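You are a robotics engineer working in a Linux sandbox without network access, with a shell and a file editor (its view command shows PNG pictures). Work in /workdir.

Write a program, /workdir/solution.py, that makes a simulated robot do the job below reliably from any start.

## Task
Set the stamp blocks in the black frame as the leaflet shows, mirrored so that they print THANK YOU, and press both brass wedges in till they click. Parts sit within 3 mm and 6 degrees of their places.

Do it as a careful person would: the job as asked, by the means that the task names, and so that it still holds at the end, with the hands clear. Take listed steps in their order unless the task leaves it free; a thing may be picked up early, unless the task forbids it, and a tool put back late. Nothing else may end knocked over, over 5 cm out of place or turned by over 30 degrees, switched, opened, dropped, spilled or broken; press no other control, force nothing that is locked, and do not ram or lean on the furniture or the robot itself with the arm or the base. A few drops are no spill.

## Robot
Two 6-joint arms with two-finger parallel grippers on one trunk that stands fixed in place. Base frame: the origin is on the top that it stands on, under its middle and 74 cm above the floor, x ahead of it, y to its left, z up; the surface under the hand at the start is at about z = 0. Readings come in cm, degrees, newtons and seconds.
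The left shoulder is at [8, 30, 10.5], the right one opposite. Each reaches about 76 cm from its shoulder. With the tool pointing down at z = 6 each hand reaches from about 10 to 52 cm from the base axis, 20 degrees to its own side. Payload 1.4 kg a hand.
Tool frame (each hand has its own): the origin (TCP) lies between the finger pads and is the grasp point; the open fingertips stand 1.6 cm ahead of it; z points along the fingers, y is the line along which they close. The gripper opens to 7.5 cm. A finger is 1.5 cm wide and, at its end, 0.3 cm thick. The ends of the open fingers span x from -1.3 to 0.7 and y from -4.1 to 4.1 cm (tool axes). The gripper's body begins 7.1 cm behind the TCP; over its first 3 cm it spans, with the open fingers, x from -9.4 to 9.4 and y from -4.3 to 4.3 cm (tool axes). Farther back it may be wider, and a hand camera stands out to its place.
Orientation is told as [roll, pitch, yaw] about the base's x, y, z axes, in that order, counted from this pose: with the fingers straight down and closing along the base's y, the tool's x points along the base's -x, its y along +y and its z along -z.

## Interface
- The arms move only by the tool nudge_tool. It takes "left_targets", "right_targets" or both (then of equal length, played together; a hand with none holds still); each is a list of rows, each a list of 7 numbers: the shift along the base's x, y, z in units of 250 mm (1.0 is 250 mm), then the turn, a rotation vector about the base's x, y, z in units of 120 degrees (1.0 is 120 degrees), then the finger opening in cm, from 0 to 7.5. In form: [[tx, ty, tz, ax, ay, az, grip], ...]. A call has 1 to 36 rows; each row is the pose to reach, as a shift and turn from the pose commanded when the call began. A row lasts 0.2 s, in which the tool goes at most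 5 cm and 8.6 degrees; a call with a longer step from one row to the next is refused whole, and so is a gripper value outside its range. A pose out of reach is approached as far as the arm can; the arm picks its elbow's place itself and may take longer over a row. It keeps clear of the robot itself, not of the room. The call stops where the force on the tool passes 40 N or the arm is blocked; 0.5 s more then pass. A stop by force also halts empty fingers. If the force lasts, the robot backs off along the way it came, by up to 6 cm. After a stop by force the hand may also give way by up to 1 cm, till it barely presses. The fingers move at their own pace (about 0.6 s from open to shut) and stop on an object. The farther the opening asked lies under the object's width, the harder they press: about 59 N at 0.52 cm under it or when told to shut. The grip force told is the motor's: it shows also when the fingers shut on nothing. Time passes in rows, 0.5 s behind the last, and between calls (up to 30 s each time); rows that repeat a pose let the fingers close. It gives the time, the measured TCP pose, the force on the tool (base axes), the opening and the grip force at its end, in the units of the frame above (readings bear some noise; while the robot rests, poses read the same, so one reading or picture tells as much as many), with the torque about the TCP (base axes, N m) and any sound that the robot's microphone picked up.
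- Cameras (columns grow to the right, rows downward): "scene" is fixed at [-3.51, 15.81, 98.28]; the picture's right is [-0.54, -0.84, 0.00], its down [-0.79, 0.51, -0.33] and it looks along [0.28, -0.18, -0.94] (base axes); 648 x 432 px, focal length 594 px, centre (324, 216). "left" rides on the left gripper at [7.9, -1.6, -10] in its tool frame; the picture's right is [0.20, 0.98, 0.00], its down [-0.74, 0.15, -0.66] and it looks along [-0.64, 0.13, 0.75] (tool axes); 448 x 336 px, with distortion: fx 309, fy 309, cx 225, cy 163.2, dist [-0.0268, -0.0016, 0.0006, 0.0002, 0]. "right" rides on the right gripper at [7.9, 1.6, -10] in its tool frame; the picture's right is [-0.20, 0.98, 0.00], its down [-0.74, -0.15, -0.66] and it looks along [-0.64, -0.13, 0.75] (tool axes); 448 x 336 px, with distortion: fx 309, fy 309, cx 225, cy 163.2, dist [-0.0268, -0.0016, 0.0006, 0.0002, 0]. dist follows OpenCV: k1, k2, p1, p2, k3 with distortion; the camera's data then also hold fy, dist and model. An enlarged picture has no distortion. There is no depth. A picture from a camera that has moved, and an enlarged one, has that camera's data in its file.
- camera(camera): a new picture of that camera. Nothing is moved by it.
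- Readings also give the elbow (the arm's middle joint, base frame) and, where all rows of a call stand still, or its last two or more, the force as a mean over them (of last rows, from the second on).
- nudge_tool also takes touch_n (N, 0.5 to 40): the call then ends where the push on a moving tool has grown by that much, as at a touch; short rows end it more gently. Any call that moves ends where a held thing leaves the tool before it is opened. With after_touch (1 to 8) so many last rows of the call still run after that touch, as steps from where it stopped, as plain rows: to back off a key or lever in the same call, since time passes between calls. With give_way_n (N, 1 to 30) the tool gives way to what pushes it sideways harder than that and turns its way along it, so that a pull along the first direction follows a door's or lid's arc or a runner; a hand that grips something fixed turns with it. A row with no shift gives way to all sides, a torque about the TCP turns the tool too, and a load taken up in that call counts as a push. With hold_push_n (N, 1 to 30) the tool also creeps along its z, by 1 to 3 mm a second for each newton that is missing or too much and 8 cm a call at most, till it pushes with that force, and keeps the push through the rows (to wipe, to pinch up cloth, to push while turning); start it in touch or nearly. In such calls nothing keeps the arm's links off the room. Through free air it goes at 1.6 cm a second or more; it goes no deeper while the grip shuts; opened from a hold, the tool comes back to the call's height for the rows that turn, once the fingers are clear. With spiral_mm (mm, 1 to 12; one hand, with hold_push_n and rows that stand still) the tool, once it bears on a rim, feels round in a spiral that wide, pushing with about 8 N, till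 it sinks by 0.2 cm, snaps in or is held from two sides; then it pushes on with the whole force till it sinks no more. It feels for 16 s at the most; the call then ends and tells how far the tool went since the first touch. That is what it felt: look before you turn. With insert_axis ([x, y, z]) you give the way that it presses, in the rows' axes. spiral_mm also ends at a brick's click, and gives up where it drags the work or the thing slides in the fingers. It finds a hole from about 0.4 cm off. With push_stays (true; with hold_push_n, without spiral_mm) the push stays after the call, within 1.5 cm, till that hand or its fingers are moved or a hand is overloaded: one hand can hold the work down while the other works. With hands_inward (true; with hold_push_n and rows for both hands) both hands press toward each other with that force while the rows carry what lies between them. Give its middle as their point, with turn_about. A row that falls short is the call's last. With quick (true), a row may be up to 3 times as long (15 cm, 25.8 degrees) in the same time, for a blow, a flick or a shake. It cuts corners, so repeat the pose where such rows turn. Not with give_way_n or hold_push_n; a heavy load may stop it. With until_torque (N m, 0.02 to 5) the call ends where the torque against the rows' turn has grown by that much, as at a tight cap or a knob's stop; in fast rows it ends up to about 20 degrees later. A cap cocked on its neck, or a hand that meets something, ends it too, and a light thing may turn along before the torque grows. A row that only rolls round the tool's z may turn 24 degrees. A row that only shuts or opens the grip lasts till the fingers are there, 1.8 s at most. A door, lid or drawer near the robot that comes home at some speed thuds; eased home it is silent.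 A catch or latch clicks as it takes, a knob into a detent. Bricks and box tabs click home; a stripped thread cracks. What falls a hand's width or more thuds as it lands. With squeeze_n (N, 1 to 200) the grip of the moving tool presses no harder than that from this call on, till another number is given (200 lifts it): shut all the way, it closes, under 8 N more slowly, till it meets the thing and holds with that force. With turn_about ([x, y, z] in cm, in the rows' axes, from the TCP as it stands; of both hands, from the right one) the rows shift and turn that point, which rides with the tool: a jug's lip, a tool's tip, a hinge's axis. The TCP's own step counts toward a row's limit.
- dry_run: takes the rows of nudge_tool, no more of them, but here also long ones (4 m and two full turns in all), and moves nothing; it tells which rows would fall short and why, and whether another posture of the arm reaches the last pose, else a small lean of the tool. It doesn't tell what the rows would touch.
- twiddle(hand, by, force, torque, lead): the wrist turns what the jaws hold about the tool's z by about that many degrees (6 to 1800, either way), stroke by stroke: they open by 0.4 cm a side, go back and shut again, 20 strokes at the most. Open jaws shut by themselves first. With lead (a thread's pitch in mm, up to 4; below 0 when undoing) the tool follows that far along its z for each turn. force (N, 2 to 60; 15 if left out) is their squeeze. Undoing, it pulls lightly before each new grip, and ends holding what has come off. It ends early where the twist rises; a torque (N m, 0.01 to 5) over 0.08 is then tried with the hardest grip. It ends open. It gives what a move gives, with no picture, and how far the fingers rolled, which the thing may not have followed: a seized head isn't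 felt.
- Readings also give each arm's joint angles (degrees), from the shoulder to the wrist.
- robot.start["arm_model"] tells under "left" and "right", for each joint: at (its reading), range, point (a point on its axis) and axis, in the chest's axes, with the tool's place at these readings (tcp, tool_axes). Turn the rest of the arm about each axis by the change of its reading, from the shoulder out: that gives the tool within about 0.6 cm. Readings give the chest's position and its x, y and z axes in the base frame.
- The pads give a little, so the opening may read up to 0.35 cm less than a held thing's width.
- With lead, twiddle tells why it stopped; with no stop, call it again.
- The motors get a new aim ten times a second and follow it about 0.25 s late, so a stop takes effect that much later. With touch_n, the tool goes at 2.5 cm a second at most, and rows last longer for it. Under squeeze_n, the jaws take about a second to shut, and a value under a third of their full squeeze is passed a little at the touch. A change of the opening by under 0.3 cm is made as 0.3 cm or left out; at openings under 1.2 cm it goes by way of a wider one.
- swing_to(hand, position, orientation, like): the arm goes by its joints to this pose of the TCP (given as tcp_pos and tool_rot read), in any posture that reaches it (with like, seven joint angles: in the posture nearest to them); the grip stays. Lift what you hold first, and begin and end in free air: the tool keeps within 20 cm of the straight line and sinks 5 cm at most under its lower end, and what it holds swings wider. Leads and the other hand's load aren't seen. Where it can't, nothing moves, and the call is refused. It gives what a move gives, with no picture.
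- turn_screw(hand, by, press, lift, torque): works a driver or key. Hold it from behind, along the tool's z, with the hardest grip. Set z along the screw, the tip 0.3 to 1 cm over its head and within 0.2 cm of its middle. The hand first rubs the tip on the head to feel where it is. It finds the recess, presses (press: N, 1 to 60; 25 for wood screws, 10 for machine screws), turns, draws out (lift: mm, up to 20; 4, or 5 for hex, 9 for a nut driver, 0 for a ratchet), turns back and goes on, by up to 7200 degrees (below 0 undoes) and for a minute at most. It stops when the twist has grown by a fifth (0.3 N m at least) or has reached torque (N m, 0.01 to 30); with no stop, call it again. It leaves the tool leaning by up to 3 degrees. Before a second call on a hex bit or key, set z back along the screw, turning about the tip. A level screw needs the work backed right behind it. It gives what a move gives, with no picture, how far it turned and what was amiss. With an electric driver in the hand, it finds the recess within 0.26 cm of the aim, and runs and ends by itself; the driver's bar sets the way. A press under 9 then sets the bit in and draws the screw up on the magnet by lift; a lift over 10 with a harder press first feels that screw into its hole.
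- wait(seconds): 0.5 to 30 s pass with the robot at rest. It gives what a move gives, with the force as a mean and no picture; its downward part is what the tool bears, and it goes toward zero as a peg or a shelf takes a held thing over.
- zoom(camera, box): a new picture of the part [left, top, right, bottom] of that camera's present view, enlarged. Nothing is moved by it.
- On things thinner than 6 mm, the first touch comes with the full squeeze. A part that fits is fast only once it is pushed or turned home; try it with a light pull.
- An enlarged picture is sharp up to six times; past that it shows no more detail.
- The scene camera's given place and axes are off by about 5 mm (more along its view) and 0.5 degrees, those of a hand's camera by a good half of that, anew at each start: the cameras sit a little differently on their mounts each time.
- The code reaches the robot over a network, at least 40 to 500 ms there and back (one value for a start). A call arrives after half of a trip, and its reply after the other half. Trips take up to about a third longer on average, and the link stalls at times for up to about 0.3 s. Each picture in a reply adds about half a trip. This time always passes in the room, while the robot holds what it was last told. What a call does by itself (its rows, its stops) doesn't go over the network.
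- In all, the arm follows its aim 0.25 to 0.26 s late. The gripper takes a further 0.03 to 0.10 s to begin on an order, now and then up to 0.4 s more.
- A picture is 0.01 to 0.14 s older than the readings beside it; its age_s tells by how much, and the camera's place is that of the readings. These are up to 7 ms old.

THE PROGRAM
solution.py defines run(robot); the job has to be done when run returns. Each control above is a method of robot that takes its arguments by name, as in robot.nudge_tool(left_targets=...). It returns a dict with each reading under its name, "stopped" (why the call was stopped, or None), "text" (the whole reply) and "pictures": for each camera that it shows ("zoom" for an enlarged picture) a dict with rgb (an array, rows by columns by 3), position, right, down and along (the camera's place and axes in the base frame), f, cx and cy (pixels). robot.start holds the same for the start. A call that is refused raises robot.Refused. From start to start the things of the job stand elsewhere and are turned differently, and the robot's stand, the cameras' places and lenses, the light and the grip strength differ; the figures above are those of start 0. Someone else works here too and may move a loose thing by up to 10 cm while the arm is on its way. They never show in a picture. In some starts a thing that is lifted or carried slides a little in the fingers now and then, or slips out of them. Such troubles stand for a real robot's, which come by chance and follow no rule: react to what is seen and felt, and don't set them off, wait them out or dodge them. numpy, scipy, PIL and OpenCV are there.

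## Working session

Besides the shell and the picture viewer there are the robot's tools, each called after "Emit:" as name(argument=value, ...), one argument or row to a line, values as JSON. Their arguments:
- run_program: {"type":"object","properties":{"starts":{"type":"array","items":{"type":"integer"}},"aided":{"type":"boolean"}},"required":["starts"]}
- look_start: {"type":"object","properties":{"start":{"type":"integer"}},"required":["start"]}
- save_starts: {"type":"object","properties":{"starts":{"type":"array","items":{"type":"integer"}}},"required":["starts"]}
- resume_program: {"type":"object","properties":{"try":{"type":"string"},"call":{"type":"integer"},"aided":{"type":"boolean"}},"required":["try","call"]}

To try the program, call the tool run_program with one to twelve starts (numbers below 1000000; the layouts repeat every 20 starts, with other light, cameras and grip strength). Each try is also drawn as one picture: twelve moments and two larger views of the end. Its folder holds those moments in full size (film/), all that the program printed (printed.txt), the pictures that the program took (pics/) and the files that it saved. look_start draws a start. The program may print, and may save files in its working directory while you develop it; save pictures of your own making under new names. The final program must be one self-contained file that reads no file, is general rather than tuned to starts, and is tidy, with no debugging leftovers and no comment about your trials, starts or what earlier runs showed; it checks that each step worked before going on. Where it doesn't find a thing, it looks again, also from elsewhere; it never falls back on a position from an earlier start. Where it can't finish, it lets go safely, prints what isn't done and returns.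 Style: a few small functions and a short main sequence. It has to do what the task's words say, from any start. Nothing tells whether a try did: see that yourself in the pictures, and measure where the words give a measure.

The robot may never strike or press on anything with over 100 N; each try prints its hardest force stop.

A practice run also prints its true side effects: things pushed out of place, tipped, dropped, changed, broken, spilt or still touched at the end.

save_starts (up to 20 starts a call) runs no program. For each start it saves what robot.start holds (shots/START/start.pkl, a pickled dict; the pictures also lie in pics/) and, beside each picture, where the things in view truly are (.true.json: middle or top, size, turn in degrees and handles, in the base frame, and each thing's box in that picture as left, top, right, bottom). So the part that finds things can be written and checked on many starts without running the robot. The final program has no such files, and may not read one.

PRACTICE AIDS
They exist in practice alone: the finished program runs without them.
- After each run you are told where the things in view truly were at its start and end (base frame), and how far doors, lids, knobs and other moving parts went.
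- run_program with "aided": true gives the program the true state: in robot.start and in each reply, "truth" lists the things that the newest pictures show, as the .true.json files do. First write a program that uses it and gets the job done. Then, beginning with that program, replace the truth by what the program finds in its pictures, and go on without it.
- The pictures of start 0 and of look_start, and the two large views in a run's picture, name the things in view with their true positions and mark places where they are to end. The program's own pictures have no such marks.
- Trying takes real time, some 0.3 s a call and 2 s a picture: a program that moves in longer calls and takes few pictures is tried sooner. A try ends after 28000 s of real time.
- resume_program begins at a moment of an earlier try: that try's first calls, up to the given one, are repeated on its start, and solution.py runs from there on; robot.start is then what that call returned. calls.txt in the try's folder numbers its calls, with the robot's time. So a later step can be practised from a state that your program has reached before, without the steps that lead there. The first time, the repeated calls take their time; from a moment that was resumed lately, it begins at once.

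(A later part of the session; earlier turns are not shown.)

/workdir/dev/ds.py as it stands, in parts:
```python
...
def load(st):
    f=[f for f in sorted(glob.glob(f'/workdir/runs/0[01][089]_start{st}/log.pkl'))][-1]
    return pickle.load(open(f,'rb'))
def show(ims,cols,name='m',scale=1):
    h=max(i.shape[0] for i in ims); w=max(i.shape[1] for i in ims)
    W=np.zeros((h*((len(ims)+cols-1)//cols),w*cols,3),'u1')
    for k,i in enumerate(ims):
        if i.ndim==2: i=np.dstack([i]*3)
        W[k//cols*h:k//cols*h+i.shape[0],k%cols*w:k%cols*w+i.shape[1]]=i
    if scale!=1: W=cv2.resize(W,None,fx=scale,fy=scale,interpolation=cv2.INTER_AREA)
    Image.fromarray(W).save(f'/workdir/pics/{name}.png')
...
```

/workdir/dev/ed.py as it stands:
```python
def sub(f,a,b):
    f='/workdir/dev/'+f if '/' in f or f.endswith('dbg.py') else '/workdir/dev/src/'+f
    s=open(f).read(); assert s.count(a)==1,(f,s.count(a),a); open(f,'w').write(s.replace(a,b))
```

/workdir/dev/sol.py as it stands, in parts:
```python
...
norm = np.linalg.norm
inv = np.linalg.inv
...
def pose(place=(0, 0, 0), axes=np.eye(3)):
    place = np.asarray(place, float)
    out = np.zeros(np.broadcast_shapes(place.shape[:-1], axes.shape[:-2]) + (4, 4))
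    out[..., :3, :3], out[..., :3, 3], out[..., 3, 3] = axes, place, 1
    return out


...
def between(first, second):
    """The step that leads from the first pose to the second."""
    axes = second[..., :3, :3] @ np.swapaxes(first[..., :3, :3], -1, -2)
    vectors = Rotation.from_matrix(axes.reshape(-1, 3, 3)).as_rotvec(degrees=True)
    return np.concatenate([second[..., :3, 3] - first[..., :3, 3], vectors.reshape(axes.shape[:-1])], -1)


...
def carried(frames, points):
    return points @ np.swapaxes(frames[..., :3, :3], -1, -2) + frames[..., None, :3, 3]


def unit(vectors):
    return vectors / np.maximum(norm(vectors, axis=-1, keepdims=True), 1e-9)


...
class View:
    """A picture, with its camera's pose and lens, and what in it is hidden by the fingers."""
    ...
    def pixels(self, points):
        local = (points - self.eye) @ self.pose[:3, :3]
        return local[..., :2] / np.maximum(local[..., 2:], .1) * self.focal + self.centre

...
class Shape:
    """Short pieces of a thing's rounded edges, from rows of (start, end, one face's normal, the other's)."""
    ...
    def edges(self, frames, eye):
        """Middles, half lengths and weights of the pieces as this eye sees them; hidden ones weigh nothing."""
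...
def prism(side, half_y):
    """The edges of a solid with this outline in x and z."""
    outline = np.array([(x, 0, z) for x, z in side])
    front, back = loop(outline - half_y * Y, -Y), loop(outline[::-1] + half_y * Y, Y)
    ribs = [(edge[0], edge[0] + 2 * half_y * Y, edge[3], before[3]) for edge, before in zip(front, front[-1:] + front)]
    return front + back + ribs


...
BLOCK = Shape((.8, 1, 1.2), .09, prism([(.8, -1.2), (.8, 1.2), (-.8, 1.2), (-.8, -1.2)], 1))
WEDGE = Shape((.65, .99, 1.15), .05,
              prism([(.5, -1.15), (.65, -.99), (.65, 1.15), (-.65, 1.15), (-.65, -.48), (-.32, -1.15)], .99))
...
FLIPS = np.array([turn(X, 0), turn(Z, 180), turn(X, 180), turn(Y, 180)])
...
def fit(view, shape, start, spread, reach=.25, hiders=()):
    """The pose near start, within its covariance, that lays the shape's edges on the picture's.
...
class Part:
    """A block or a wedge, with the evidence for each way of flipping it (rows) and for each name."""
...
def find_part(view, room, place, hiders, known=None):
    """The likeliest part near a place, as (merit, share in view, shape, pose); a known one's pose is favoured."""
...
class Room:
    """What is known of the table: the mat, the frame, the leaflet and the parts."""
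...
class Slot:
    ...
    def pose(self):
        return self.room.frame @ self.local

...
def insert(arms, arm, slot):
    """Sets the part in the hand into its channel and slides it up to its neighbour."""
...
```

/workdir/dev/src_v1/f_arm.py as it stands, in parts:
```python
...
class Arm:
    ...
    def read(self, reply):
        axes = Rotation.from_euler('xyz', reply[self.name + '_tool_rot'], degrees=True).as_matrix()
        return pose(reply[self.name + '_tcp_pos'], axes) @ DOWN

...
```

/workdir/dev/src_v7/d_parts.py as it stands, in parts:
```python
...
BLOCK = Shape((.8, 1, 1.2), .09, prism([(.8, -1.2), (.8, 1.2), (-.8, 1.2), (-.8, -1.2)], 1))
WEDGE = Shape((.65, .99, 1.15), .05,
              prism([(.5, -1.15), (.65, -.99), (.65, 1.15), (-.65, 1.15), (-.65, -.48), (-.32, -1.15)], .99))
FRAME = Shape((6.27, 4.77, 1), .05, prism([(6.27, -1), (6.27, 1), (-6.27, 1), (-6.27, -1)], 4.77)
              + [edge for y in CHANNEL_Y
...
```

View /workdir/pics/m.png

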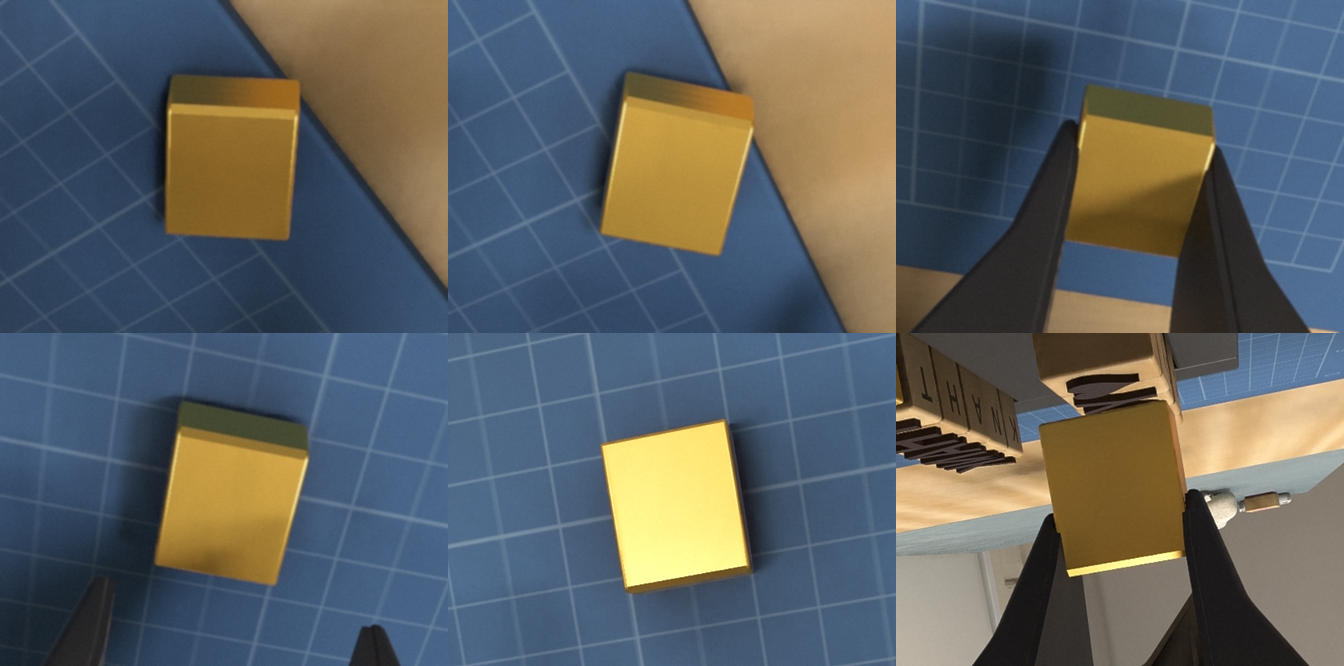

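```bash
cd /workdir/dev && cat c_view.py 2>/dev/null; sed -n 1,75p src/c_view.py; cat ds.py; cat t_find.py
```

```text
# ---------------------------------------------------------------- pictures

MAT = np.array([24, 12, .6])
GRID = np.array([22, 10])


class View:
    """A picture, with its camera's pose and lens, and what in it is hidden by the fingers."""

    def __init__(self, picture):
        self.rgb = picture['rgb']
        self.focal, self.centre = picture['f'], np.array([picture['cx'], picture['cy']])
        axes = np.stack([picture[name] for name in ('right', 'down', 'along')], 1)
        self.pose = pose(picture['position'], Rotation.from_matrix(axes).as_matrix())
        self.size = np.array(self.rgb.shape[1::-1])
        self.free = np.ones(self.rgb.shape[:2], np.uint8)
        self.shade = np.log(self.rgb.astype(np.float32) + 10)
        self.tones = self.shade @ np.float32([[.4, .7, .7], [.4, 0, -.7], [.2, -.7, 0]])
        self.grey = cv2.GaussianBlur(self.tones[..., 0], (0, 0), 1)
        self.warmth = cv2.GaussianBlur(self.shade[..., 0] - self.shade[..., 2], (0, 0), 1.2)
        self.on_mat = cv2.erode((self.warmth < -.22).astype(np.float32), np.ones((5, 5)))

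    @property
    def eye(self):
        return self.pose[:3, 3]

    def pixels(self, points):
        local = (points - self.eye) @ self.pose[:3, :3]
        return local[..., :2] / np.maximum(local[..., 2:], .1) * self.focal + self.centre

    def rays(self, pixels):
        return np.concatenate([(pixels - self.centre) / self.focal, np.ones(pixels.shape[:-1] + (1,))], -1)

    def ground(self, pixels, height):
        rays = self.rays(pixels) @ self.pose[:3, :3].T
        return self.eye + rays * (height - self.eye[2]) / np.minimum(rays[..., 2:], -1e-3)

    def shows(self, points):
        return sample(self.free, self.pixels(points)) > 0

    def colours(self):
        """Masks of the mat's blue, of wood and brass, and of what has no colour."""
        mat, warm = self.warmth < -.22, self.warmth > .29
        return [mask & (self.free > 0) for mask in (mat, warm, ~mat & ~warm)]


def sample(image, pixels):
    """The image's values at these pixels; zero outside."""
    flat = np.clip(pixels, -9, 9999).reshape(-1, 2).astype(np.float32)
    padded = np.concatenate([flat, np.zeros((-len(flat) % 512 + 512, 2), np.float32)]).reshape(-1, 512, 2)
    values = cv2.remap(image, padded, None, cv2.INTER_LINEAR)
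    return values.reshape((-1,) + image.shape[2:])[:len(flat)].reshape(pixels.shape[:-1] + image.shape[2:])


def find_pattern(votes, pattern, middle, reach, turns):
    """The level pose near middle at which a pattern of (x, y, half x, half y, weight) gathers most votes."""
    step, best = .25, (-np.inf, None)
    xs, ys = (np.arange(-side, side + .01, step) for side in reach)
    for angle in turns:
        frame = middle @ turn(Z, angle)
        points = carried(frame, lattice(xs, ys, [0]))
        above = votes(points).reshape(len(xs), len(ys)).astype(np.float32)
        score = sum(weight * ndimage.shift(cv2.boxFilter(above, -1, (int(2 * hy / step) | 1, int(2 * hx / step) | 1),
                                                         normalize=False, borderType=cv2.BORDER_CONSTANT),
                                           (-x / step, -y / step), order=0) for x, y, hx, hy, weight in pattern)
        if score.max() > best[0]:
            best = score.max(), pose(points[score.argmax()], frame[:3, :3])
    return best[1]


def find_mat(view):
    """The pose of the mat's upper face, with x along its long side, to the robot's right."""
    blue, warm, _ = view.colours()
    image = blue.astype(np.float32) - warm
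    pattern = [(0, 0, *MAT[:2], 2), (0, 0, *MAT[:2] + 2, -1)]
import sys,pickle,glob,os,time; sys.path.insert(0,'/workdir/dev')
from sol import *
from PIL import Image
np.set_printoptions(precision=2,suppress=True,linewidth=200)
def mk(e):
    v=View(dict(rgb=e['rgb'],f=e['f'],cx=e['c'][0],cy=e['c'][1],position=e['pose'][:3,3],right=e['pose'][:3,0],down=e['pose'][:3,1],along=e['pose'][:3,2])); v.free=e['free']; return v
def load(st):
    f=[f for f in sorted(glob.glob(f'/workdir/runs/0[01][089]_start{st}/log.pkl'))][-1]
    return pickle.load(open(f,'rb'))
def show(ims,cols,name='m',scale=1):
    h=max(i.shape[0] for i in ims); w=max(i.shape[1] for i in ims)
    W=np.zeros((h*((len(ims)+cols-1)//cols),w*cols,3),'u1')
    for k,i in enumerate(ims):
        if i.ndim==2: i=np.dstack([i]*3)
        W[k//cols*h:k//cols*h+i.shape[0],k%cols*w:k%cols*w+i.shape[1]]=i
    if scale!=1: W=cv2.resize(W,None,fx=scale,fy=scale,interpolation=cv2.INTER_AREA)
    Image.fromarray(W).save(f'/workdir/pics/{name}.png')
def isp(t): return 'block' in t['name'] or 'wedge' in t['name']
def remask(v,tool,opening=7.5):
    class A: pass
    a=A(); a.opening=opening; a.tool=tool; v.free=np.ones_like(v.free); return Arm.masked(a,v)
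from t_col import *
from multiprocessing import Pool
F=pickle.load(open('finds.pkl','rb'))
def one(r):
    v=mkv(r); room=Room(r['mat']); room.frame=r['frame']; k=None
    if r['known']: k=Part(WEDGE if r['known'][0] else BLOCK,r['known'][1])
    m,sh,shape,f=find_part(v,room,r['place'],r['hiders'],k)
    ok=m>=.55 and sh>=(.3 if k else .65)
    if r['t'] is None: return (r['st'],r['call'],ok,m,np.nan,np.nan,sh,k is not None),f,shape is WEDGE
    e=norm(f[:3,3]+(0 if shape is WEDGE else .1*f[:3,2])-r['c3']); e=min(e,norm(f[:3,3]-(0 if shape is WEDGE else .1*f[:3,2])-r['c3']))
    t=np.degrees(np.arccos(abs(f[2,2]).clip(0,1))); tt=min(r['t']['tilt'],180-r['t']['tilt'])
    return (r['st'],r['call'],ok,m,e+9*((shape is WEDGE)!=('wedge' in r['t']['name'])),abs(t-tt),sh,k is not None),f,shape is WEDGE
if __name__=='__main__':
    with Pool(2) as p: out=p.map(one,F)
    pickle.dump(out,open('finds_out.pkl','wb')); E=np.array([o[0] for o in out],float); has=~np.isnan(E[:,4]); ok=E[:,2]>0
    print('none there',(~has).sum(),'accepted',(ok&~has).sum(),E[ok&~has][:,[0,1,3]].tolist())
    print('there',has.sum(),'rejected',(has&~ok).sum(),'known rejected',E[has&~ok&(E[:,7]>0)][:,[0,1,3,4,6]].round(2).tolist())
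    bad=has&ok&((E[:,4]>.35)|(E[:,5]>8)); print('bad',bad.sum()); print(E[bad][:,[0,1,3,4,5,6,7]]); print('err',np.percentile(E[has&ok,4],[50,90,99]))
```

```bash
cd /workdir/dev && cat > vw.py <<'EOF'
from ds import *
def views(path):
    out=[]
    with open(path,'rb') as f:
        while True:
            try: out.append(pickle.load(f))
            except EOFError: return out
def mkv(r):
    rgb=cv2.imdecode(r['png'],1); P=r['pose']
    v=View(dict(rgb=rgb,f=r['f'],cx=r['c'][0],cy=r['c'][1],position=P[:3,3],right=P[:3,0],down=P[:3,1],along=P[:3,2]))
    v.free=np.unpackbits(r['free'])[:rgb.shape[0]*rgb.shape[1]].reshape(rgb.shape[:2]); return v
def draw(view,shape,T,text='',crop=None):
    im=view.rgb.copy(); p,h,w=shape.edges(T,view.eye)
    for a,b in zip(view.pixels((p-h*.6)[w>0]),view.pixels((p+h*.6)[w>0])):
        cv2.line(im,tuple(int(x) for x in (a*16).clip(-1e5,1e5)),tuple(int(x) for x in (b*16).clip(-1e5,1e5)),(255,0,0),1,cv2.LINE_AA,4)
    if crop:
        c=view.pixels(T[:3,3]).astype(int); x0,y0=np.clip(c-crop,0,view.size-2*crop); im=np.ascontiguousarray(im[y0:y0+2*crop,x0:x0+2*crop])
    cv2.putText(im,text,(4,16),0,.5,(255,255,255),1); return im
EOF
cat > t_w1.py <<'EOF'
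from vw import *
ims=[]
for r in views('/workdir/runs/025_start59/views.pkl'):
    if r['call'] in (6,448,462,467):
        v=mkv(r); room=Room(r['mat']); room.frame=r['frame']; k=None
        if r['known']: k=Part(WEDGE,r['known'][1])
        m,sh,shape,f=find_part(v,room,r['place'],r['hiders'],k)
        print(r['call'],m,f[:3,:3].round(1).tolist())
        for F in f@FLIPS:
            g,s,_=fit(v,WEDGE,F,np.diag([.1,.1,.1,1,1,1])**2,.1,r['hiders'])
            ims.append(draw(v,WEDGE,g,'%d %.2f xup %.0f'%(r['call'],s,g[2,0]),120))
show(ims,4,scale=1.3)
EOF
OMP_NUM_THREADS=1 python3 t_w1.py
```

```text
6 2.821258734561143 [[-0.0, 0.6, -0.8], [0.0, 0.8, 0.6], [1.0, -0.0, -0.0]]
448 3.3361378694457935 [[-0.0, 0.6, -0.8], [-0.0, 0.8, 0.6], [1.0, 0.0, -0.0]]
462 3.432691003243465 [[-0.0, 0.0, -1.0], [-0.0, 1.0, 0.0], [1.0, 0.0, -0.0]]
467 2.3443341712844417 [[-0.0, 0.0, -1.0], [-0.0, 1.0, 0.0], [1.0, 0.0, -0.0]]
```

View /workdir/pics/m.png

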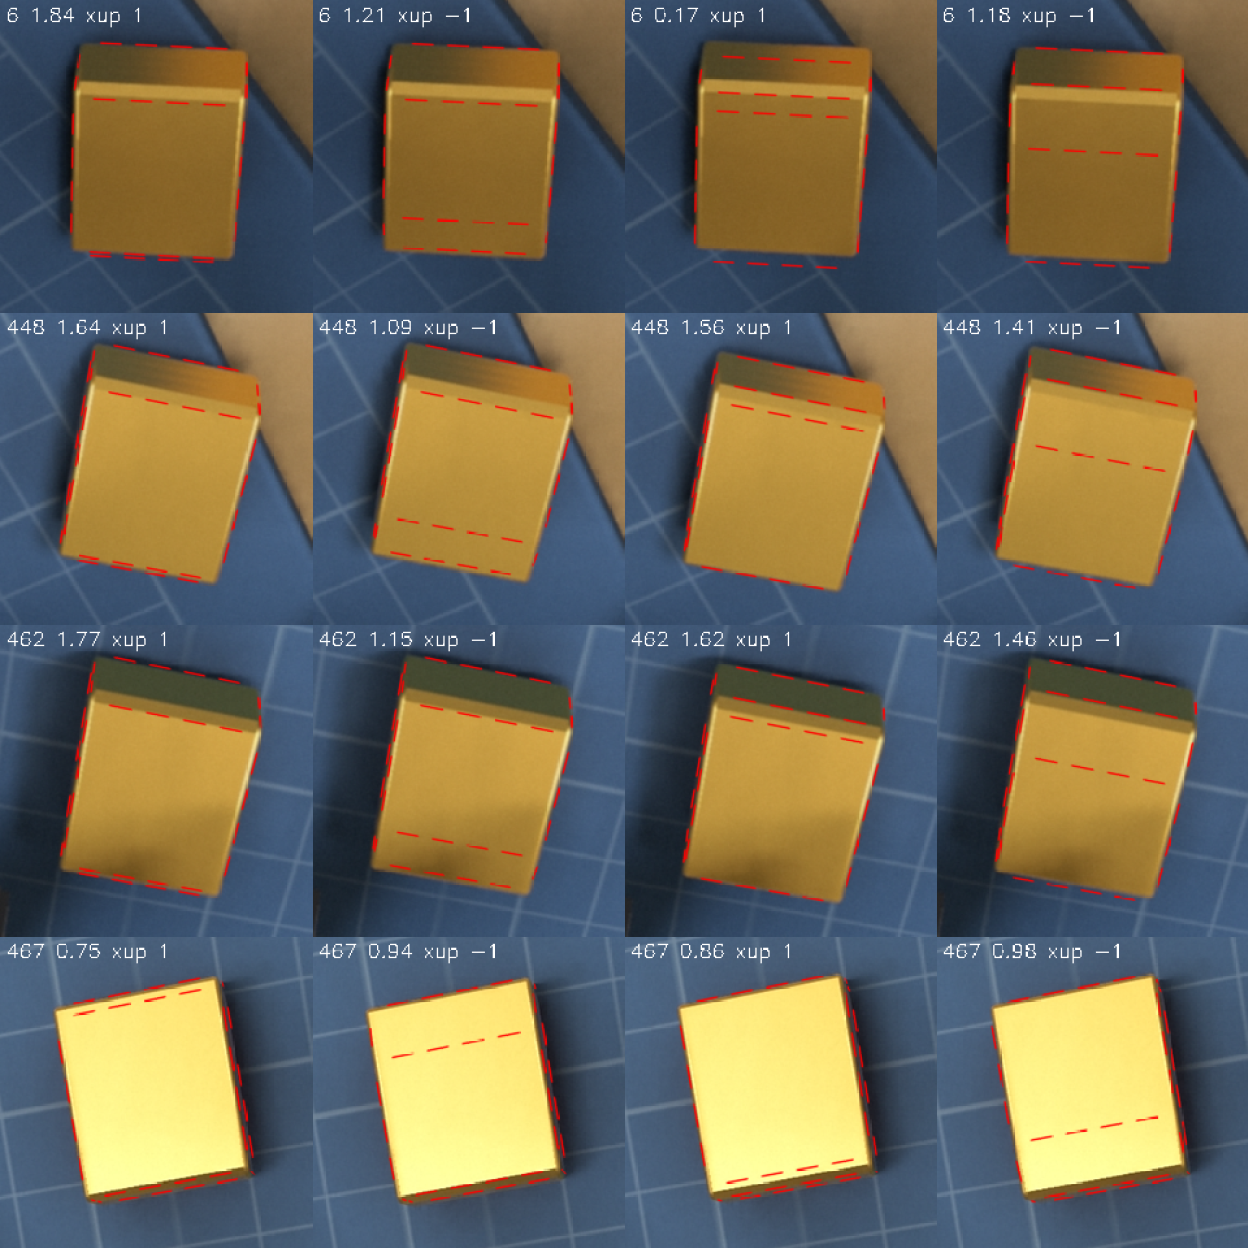

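```bash
cd /workdir
ls -la runs/*/views.pkl | awk '{print $9,$5}' | tr '\n' ' '; cd dev && cat > t_w2.py <<'EOF'
from vw import *
from multiprocessing import Pool
cv2.setNumThreads(1)
def one(path):
    out=[]
    for r in views(path):
        if r['kind']=='load' and r['wedge']:
            r['run']=path.split('/')[-2]; out.append(r)
        if r['kind']!='find' or not r['truth'] or r['W'] is None: continue
        T=[t for t in r['truth'] if 'wedge' in t['name']]
        if not T: continue
        P=carried(r['W'],np.array([t['centre'] for t in T],float)); i=norm(P-r['place'],axis=1).argmin()
        if norm(P[i]-r['place'])>1.5: continue
        v=mkv(r); room=Room(r['mat']); room.frame=r['frame']; k=None
        if r['known']: k=Part(WEDGE if r['known'][0] else BLOCK,r['known'][1])
        m,sh,shape,f=find_part(v,room,r['place'],r['hiders'],k)
        if shape is not WEDGE or m<.55 or sh<(.3 if k else .65): continue
        r.update(run=path.split('/')[-2],found=f,t=T[i],c3=P[i],merit=m,share=sh); r.pop('truth'); out.append(r)
    return out
if __name__=='__main__':
    paths=[p for p in sorted(glob.glob('/workdir/runs/*/views.pkl')) if int(p.split('/')[-2][:3])>=17]
    with Pool(2) as p: O=sum(p.map(one,paths,1),[])
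    pickle.dump(O,open('wedges.pkl','wb')); print(len(O),sum(r['kind']=='find' for r in O))
EOF
time OMP_NUM_THREADS=1 OPENBLAS_NUM_THREADS=1 python3 t_w2.py
```

```text
runs/012_start0/views.pkl 21578247 runs/012_start1/views.pkl 12955787 runs/012_start7/views.pkl 27899131 runs/015_start0/views.pkl 15144148 runs/015_start1/views.pkl 22258618 runs/015_start10/views.pkl 24473750 runs/015_start11/views.pkl 17066544 runs/015_start12/views.pkl 16150171 runs/015_start3/views.pkl 19207591 runs/015_start4/views.pkl 35085356 runs/015_start5/views.pkl 20869144 runs/015_start6/views.pkl 21333175 runs/015_start7/views.pkl 17800640 runs/015_start8/views.pkl 13819065 runs/015_start9/views.pkl 15778772 runs/017_start0/views.pkl 36459965 runs/017_start1/views.pkl 29059599 runs/017_start10/views.pkl 33976963 runs/017_start11/views.pkl 30208677 runs/017_start12/views.pkl 35879652 runs/017_start3/views.pkl 28691565 runs/017_start4/views.pkl 34908769 runs/017_start5/views.pkl 28559057 runs/017_start6/views.pkl 31456889 runs/017_start7/views.pkl 23187326 runs/017_start8/views.pkl 24861719 runs/017_start9/views.pkl 26706809 runs/019_start100/views.pkl 40365129 runs/019_start101/views.pkl 40777147 runs/019_start13/views.pkl 24140062 runs/019_start14/views.pkl 26737961 runs/019_start15/views.pkl 22829371 runs/019_start16/views.pkl 23622892 runs/019_start17/views.pkl 17509669 runs/019_start18/views.pkl 21836648 runs/019_start19/views.pkl 25907591 runs/019_start2/views.pkl 25464690 runs/019_start6/views.pkl 25049385 runs/019_start7/views.pkl 22280338 runs/022_start203/views.pkl 27096169 runs/022_start22/views.pkl 8547582 runs/022_start26/views.pkl 19737744 runs/022_start30/views.pkl 22868873 runs/022_start31/views.pkl 21865951 runs/022_start33/views.pkl 21356008 runs/022_start35/views.pkl 20983880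 runs/022_start36/views.pkl 24996742 runs/022_start37/views.pkl 20939928 runs/022_start38/views.pkl 22671335 runs/022_start39/views.pkl 25791475 runs/022_start46/views.pkl 18939346 runs/024_start20/views.pkl 21850963 runs/024_start21/views.pkl 20773158 runs/024_start24/views.pkl 25420533 runs/024_start25/views.pkl 23999073 runs/024_start27/views.pkl 20362963 runs/024_start28/views.pkl 21737208 runs/024_start29/views.pkl 20521874 runs/024_start32/views.pkl 26991544 runs/024_start42/views.pkl 23252039 runs/024_start62/views.pkl 25164945 runs/024_start66/views.pkl 28727603 runs/024_start86/views.pkl 24368866 runs/025_start106/views.pkl 28134267 runs/025_start23/views.pkl 20943966 runs/025_start34/views.pkl 22059579 runs/025_start45/views.pkl 22482967 runs/025_start50/views.pkl 22912152 runs/025_start51/views.pkl 21702409 runs/025_start53/views.pkl 21146645 runs/025_start55/views.pkl 22342162 runs/025_start56/views.pkl 24909716 runs/025_start57/views.pkl 20035460 runs/025_start58/views.pkl 20139701 runs/025_start59/views.pkl 25628099 1006 694
real	3m41.033s
user	7m2.483s
sys	0m1.656s
```

```bash
cd /workdir/dev && cat > t_w3.py <<'EOF'
from vw import *
O=pickle.load(open('wedges.pkl','rb')); F=[r for r in O if r['kind']=='find']
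groups={}
for r in F:
    for key,g in groups.items():
        if key[0]==r['run'] and norm(g[-1]['c3']-r['c3'])<.35 and r['call']-g[-1]['call']<600: g.append(r); break
    else: groups[(r['run'],r['call'])]=[r]
n=bad=0; out=[]
for key,g in groups.items():
    ref=g[-1]['known'][1] if g[-1]['known'] and g[-1]['known'][0] else None
    if ref is None: continue
    if key[0]=='025_start59' and key[1] in (6,462): ref=ref@FLIPS[2]
    for r in g:
        a=norm(between(ref,r['found']@FLIPS)[:,3:],axis=1)
        if a.min()>25: continue
        r['true']=r['found']@FLIPS[a.argmin()]; r['group']=key; r['agree']=a.argmin()==0; out.append(r)
print(len(groups),len(out),sum(r['agree'] for r in out))
pickle.dump(out,open('wedges2.pkl','wb'))
T=np.array([unit(carried(inv(r['true']),r['pose'][None,:3,3])[0]) for r in out])
print(np.histogram(np.abs(T[:,1]),np.arange(0,1.1,.1))[0])
idx=[i for i in np.argsort(-np.abs(T[:,1]))[:60:5]]
ims=[]
for i in idx:
    r=out[i]; v=mkv(r); g,s,_=fit(v,WEDGE,r['true'],np.diag([.1,.1,.1,1,1,1])**2,.2,r['hiders']); ims.append(draw(v,WEDGE,g,'%d %.2f'%(i,s),110))
show(ims,4,scale=1.5)
EOF
OMP_NUM_THREADS=1 python3 t_w3.py
```

```text
260 670 626
[234 106  58  38  98  36  35  17  31  17]
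```

View /workdir/pics/m.png

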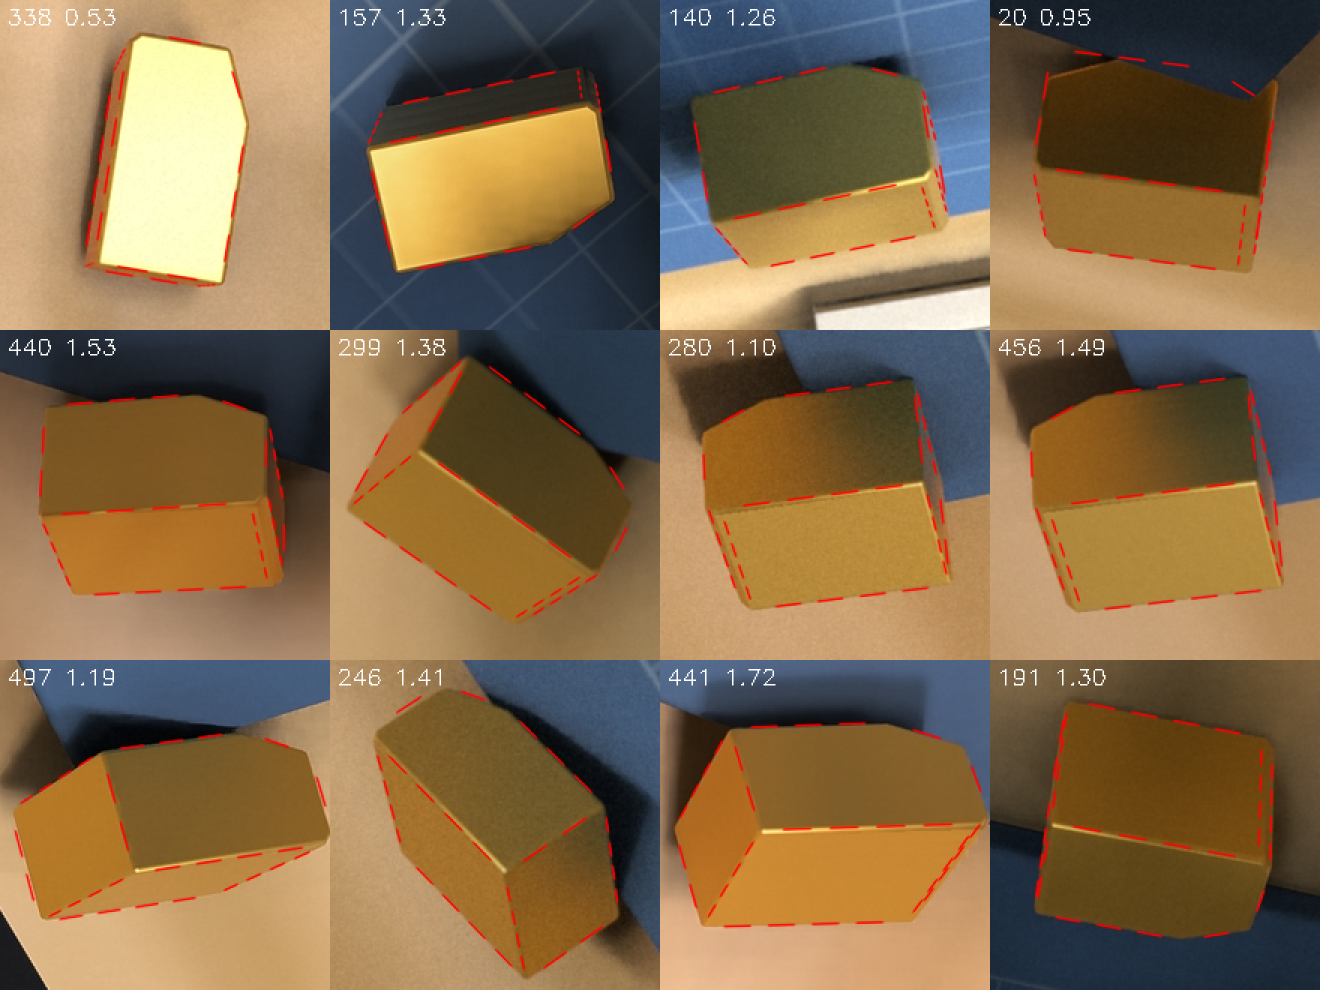

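```bash
cd /workdir/dev && cat > t_w4.py <<'EOF'
from vw import *
from multiprocessing import Pool
cv2.setNumThreads(1)
O=pickle.load(open('wedges2.pkl','rb'))
def shape(cx=.15,cz=.16,bx=.33,bz=.67,hx=.65,hy=.99,hz=1.15,r=.05):
    return Shape((hx,hy,hz),r,prism([(hx-cx,-hz),(hx,-hz+cz),(hx,hz),(-hx,hz),(-hx,-hz+bz),(-hx+bx,-hz)],hy))
base=dict(cx=.12,cz=.12,bx=.33,bz=.67,hx=.65,hy=.99,hz=1.15,r=.05)
var=[{}]+[{k:v} for k,vs in dict(cx=(.06,.09,.15,.18),cz=(.06,.09,.15,.18),bx=(.25,.29,.37),bz=(.6,.74),hx=(.62,.635,.665),hy=(.97,1.01),hz=(1.12,1.135,1.165),r=(.02,.08)).items() for v in vs]
SH=[shape(**{**base,**v}) for v in var]
def one(r):
    v=mkv(r); S=np.diag([.2,.2,.2,1.5,1.5,1.5])**2
    out=[]
    for s in SH:
        g,sup,sh=fit(v,s,r['true'],S,.15,r['hiders']); w=s.edges(g,v.eye)[2].sum()*sh; out.append(sup/w)
    return out
if __name__=='__main__':
    T=np.array([unit(carried(inv(r['true']),r['pose'][None,:3,3])[0]) for r in O])
    sel=[r for r,t in zip(O,T) if t[2]<-.15 or abs(t[1])>.4][::2]; print(len(sel))
    with Pool(2) as p: A=np.array(p.map(one,sel))
    for v,a in zip(var,(A-A[:,:1]).mean(0)): print(v,'%.4f'%a)
    print(A[:,0].mean())
EOF
time OMP_NUM_THREADS=1 OPENBLAS_NUM_THREADS=1 python3 t_w4.py
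```

```text
165
{} 0.0000
{'cx': 0.06} -0.0022
{'cx': 0.09} 0.0001
{'cx': 0.15} -0.0030
{'cx': 0.18} -0.0084
{'cz': 0.06} -0.0018
{'cz': 0.09} 0.0037
{'cz': 0.15} -0.0126
{'cz': 0.18} -0.0285
{'bx': 0.25} -0.0023
{'bx': 0.29} 0.0014
{'bx': 0.37} -0.0075
{'bz': 0.6} -0.0006
{'bz': 0.74} 0.0003
{'hx': 0.62} -0.0173
{'hx': 0.635} -0.0037
{'hx': 0.665} -0.0053
{'hy': 0.97} 0.0119
{'hy': 1.01} -0.0331
{'hz': 1.12} -0.0496
{'hz': 1.135} -0.0158
{'hz': 1.165} 0.0048
{'r': 0.02} -0.0079
{'r': 0.08} 0.0020
0.3637360168375453
real	0m37.076s
user	1m11.590s
sys	0m0.126s
```

```bash
cd /workdir/dev && python3 - <<'EOF'
s=open('t_w4.py').read()
s=s.replace("base=dict(cx=.12,cz=.12,bx=.33,bz=.67,hx=.65,hy=.99,hz=1.15,r=.05)","base=dict(cx=.1,cz=.1,bx=.3,bz=.7,hx=.65,hy=.975,hz=1.155,r=.05)")
s=s.replace("dict(cx=(.06,.09,.15,.18),cz=(.06,.09,.15,.18),bx=(.25,.29,.37),bz=(.6,.74),hx=(.62,.635,.665),hy=(.97,1.01),hz=(1.12,1.135,1.165),r=(.02,.08))","dict(cx=(.08,.12),cz=(.08,.12),bx=(.27,.33),bz=(.62,.78),hx=(.64,.66),hy=(.955,.965,.985),hz=(1.145,1.165),r=(.035,.065,.08))").replace('[::2]','')
open('t_w4.py','w').write(s)
EOF
time OMP_NUM_THREADS=1 OPENBLAS_NUM_THREADS=1 python3 t_w4.py
```

```text
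330
{} 0.0000
{'cx': 0.08} -0.0026
{'cx': 0.12} 0.0013
{'cz': 0.08} -0.0035
{'cz': 0.12} -0.0022
{'bx': 0.27} -0.0029
{'bx': 0.33} -0.0007
{'bz': 0.62} -0.0011
{'bz': 0.78} -0.0292
{'hx': 0.64} -0.0023
{'hx': 0.66} -0.0027
{'hy': 0.955} -0.0194
{'hy': 0.965} -0.0062
{'hy': 0.985} -0.0081
{'hz': 1.145} -0.0001
{'hz': 1.165} -0.0357
{'r': 0.035} -0.0156
{'r': 0.065} -0.0024
{'r': 0.08} -0.0058
0.378315405319025
real	0m58.097s
user	1m51.663s
sys	0m0.222s
```

```bash
cd /workdir/dev && cat > /tmp/e2.py <<'EOF'
import sys; sys.path.insert(0,'/workdir/dev')
from ed import sub
sub('d_parts.py', """WEDGE = Shape((.65, .99, 1.15), .05,
              prism([(.5, -1.15), (.65, -.99), (.65, 1.15), (-.65, 1.15), (-.65, -.48), (-.32, -1.15)], .99))
""", """WEDGE = Shape((.65, .975, 1.15), .05,
              prism([(.54, -1.15), (.65, -1.05), (.65, 1.15), (-.65, 1.15), (-.65, -.47), (-.35, -1.15)], .975))
""")
EOF
python3 /tmp/e2.py; cd /workdir; python3 dev/build.py; cd dev; cat > t_w5.py <<'EOF'
from vw import *
from multiprocessing import Pool
cv2.setNumThreads(1)
O=pickle.load(open('wedges2.pkl','rb'))
OLD=Shape((.65, .99, 1.15), .05,prism([(.5, -1.15), (.65, -.99), (.65, 1.15), (-.65, 1.15), (-.65, -.48), (-.32, -1.15)], .99))
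S=np.diag([.1,.1,.1,1,1,1])**2
def one(r):
    v=mkv(r); room=Room(r['mat']); room.frame=r['frame']; k=None
    if r['known']: k=Part(WEDGE if r['known'][0] else BLOCK,r['known'][1])
    old=r['found']@FLIPS[norm(between(r['true'],r['found']@FLIPS)[:,3:],axis=1).argmin()]
    a=[fit(v,OLD,F,S,.1,r['hiders'])[1] for F in old@FLIPS]
    m,sh,shape,f=find_part(v,room,r['place'],r['hiders'],k)
    d=norm(between(r['true'],f@FLIPS)[:,3:],axis=1); f=f@FLIPS[d.argmin()]
    b=[fit(v,WEDGE,F,S,.1,r['hiders']) for F in f@FLIPS]
    c=[max([fit(v,WEDGE,F@pose(z*Z),S,.1,r['hiders']) for z in (-.1,0,.1)],key=lambda e:e[1]) for F in f@FLIPS]
    return dict(a=a,b=[x[1] for x in b],c=[x[1] for x in c],bp=[x[0] for x in b],cp=[x[0] for x in c],ok=shape is WEDGE and d.min()<20,f=f,m=m)
if __name__=='__main__':
    with Pool(2) as p: A=p.map(one,O)
    pickle.dump(A,open('w5.pkl','wb'))
EOF
time OMP_NUM_THREADS=1 OPENBLAS_NUM_THREADS=1 python3 t_w5.py; cat > t_w6.py <<'EOF'
from vw import *
O=pickle.load(open('wedges2.pkl','rb')); A=pickle.load(open('w5.pkl','rb'))
T=np.array([unit(carried(inv(r['true']),r['pose'][None,:3,3])[0]) for r in O]); ok=np.array([a['ok'] for a in A]); print((~ok).sum())
side=np.abs(T[:,1])
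cl={'side>.6':side>.6,'side.4-.6':(side>.4)&(side<=.6),'side.2-.4':(side>.2)&(side<=.4),'foot':(side<=.2)&(T[:,2]<-.2),'head':(side<=.2)&(T[:,2]>.2),'flat':(side<=.2)&(np.abs(T[:,2])<=.2)}
for key in 'abc':
    E=np.array([a[key] for a in A]); M=E[:,0]-E[:,1:].max(1)
    for n,c in cl.items(): print(key,'%-10s'%n,(c&ok).sum(),np.percentile(M[c&ok],[0,1,5,25,50,75]),'neg',(M[c&ok]<0).sum())
    print('worst',[(i,round(M[i],2)) for i in np.argsort(M)[:10].tolist()])
EOF
python3 t_w6.py
```

```text
6
a side>.6    97 [-0.12 -0.09  0.1   0.2   0.37  0.5 ] neg 3
a side.4-.6  134 [-0.21 -0.06  0.14  0.26  0.36  0.6 ] neg 3
a side.2-.4  95 [-0.7  -0.15 -0.1   0.01  0.19  0.46] neg 23
a foot       70 [-1.67 -1.34 -0.31 -0.15 -0.04  0.08] neg 41
a head       158 [-0.07 -0.02  0.03  0.27  0.41  0.57] neg 5
a flat       110 [-0.43 -0.37 -0.3  -0.13 -0.04  0.07] neg 64
worst [(658, np.float64(-1.67)), (54, np.float64(-1.2)), (390, np.float64(-0.7)), (506, np.float64(-0.52)), (360, np.float64(-0.43)), (83, np.float64(-0.38)), (273, np.float64(-0.33)), (87, np.float64(-0.33)), (314, np.float64(-0.32)), (600, np.float64(-0.31))]
b side>.6    97 [0.04 0.05 0.13 0.3  0.43 0.58] neg 0
b side.4-.6  134 [-0.24  0.01  0.19  0.41  0.48  0.76] neg 1
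b side.2-.4  95 [-0.11 -0.08  0.    0.18  0.37  0.66] neg 5
b foot       70 [-0.15 -0.15 -0.1   0.12  0.23  0.36] neg 6
b head       158 [-0.03  0.01  0.1   0.4   0.56  0.65] neg 1
b flat       110 [-0.22 -0.18 -0.06  0.08  0.15  0.21] neg 11
worst [(19, np.float64(-0.52)), (185, np.float64(-0.51)), (184, np.float64(-0.33)), (21, np.float64(-0.24)), (314, np.float64(-0.22)), (14, np.float64(-0.21)), (593, np.float64(-0.19)), (54, np.float64(-0.15)), (101, np.float64(-0.15)), (87, np.float64(-0.15))]
c side>.6    97 [0.05 0.06 0.13 0.31 0.44 0.57] neg 0
c side.4-.6  134 [-0.25  0.01  0.17  0.41  0.47  0.75] neg 1
c side.2-.4  95 [-0.14 -0.1   0.02  0.19  0.38  0.65] neg 5
c foot       70 [-0.19 -0.16 -0.08  0.08  0.17  0.24] neg 7
c head       158 [-0.03  0.    0.1   0.36  0.55  0.63] neg 2
c flat       110 [-0.22 -0.2  -0.08  0.05  0.11  0.18] neg 17
worst [(19, np.float64(-0.53)), (185, np.float64(-0.53)), (21, np.float64(-0.25)), (184, np.float64(-0.22)), (314, np.float64(-0.22)), (14, np.float64(-0.21)), (92, np.float64(-0.2)), (54, np.float64(-0.19)), (70, np.float64(-0.15)), (506, np.float64(-0.14))]
real	5m5.781s
user	9m59.792s
sys	0m0.450s
```

```bash
cd /workdir/dev && cat > t_w7.py <<'EOF'
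from vw import *
O=pickle.load(open('wedges2.pkl','rb')); A=pickle.load(open('w5.pkl','rb'))
E=np.array([a['b'] for a in A]); M=E[:,0]-E[:,1:].max(1); ims=[]
for i in np.argsort(M)[:15]:
    r=O[i]; v=mkv(r); j=1+E[i,1:].argmax(); print(i,r['run'],r['call'],A[i]['ok'],E[i],r['t']['tilt'],r['t']['centre'])
    ims+= [draw(v,WEDGE,A[i]['bp'][0],'%d %.2f'%(i,E[i,0]),105),draw(v,WEDGE,A[i]['bp'][j],'f%d %.2f'%(j,E[i,j]),105)]
show(ims,6,scale=1.1)
EOF
python3 t_w7.py
```

```text
19 017_start1 283 False [-0.37 -0.48 -1.    0.15] 90 [46.1, 22.6, 0.7]
185 019_start14 421 False [0.19 0.47 0.7  0.69] 90 [19.7, 19.3, 1.0]
184 019_start14 417 False [-0.07  0.05 -0.14  0.26] 90 [19.7, 19.3, 1.0]
21 017_start1 287 True [1.36 1.02 1.61 1.25] 90 [46.1, 22.6, 0.7]
314 022_start30 268 True [0.76 0.73 0.88 0.97] 90 [32.2, 16.8, 1.3]
14 017_start1 262 False [0.37 0.33 0.58 0.24] 70 [45.4, 22.5, 1.0]
593 025_start50 485 True [1.23 1.24 1.41 1.18] 90 [36.2, 10.7, 1.3]
54 017_start12 31 True [1.31 1.14 1.3  1.46] 90 [26.1, -16.7, 1.3]
101 017_start6 65 True [1.59 1.28 1.74 1.46] 90 [11.4, 20.1, 1.3]
87 017_start5 13 True [1.64 1.09 1.79 1.53] 90 [16.3, 5.5, 1.3]
506 024_start62 165 True [1.25 0.57 1.3  1.38] 90 [14.6, 28.4, 0.9]
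210 019_start16 8 True [1.82 1.56 1.93 1.58] 90 [24.2, 24.0, 1.3]
343 022_start35 449 True [0.75 0.84 0.36 0.51] 90 [31.2, 16.3, 1.2]
258 019_start19 554 True [0.83 0.93 0.67 0.66] 0 [28.0, 11.2, 1.8]
587 025_start50 246 True [1.1  1.04 1.19 1.12] 90 [14.9, 22.3, 1.1]
```

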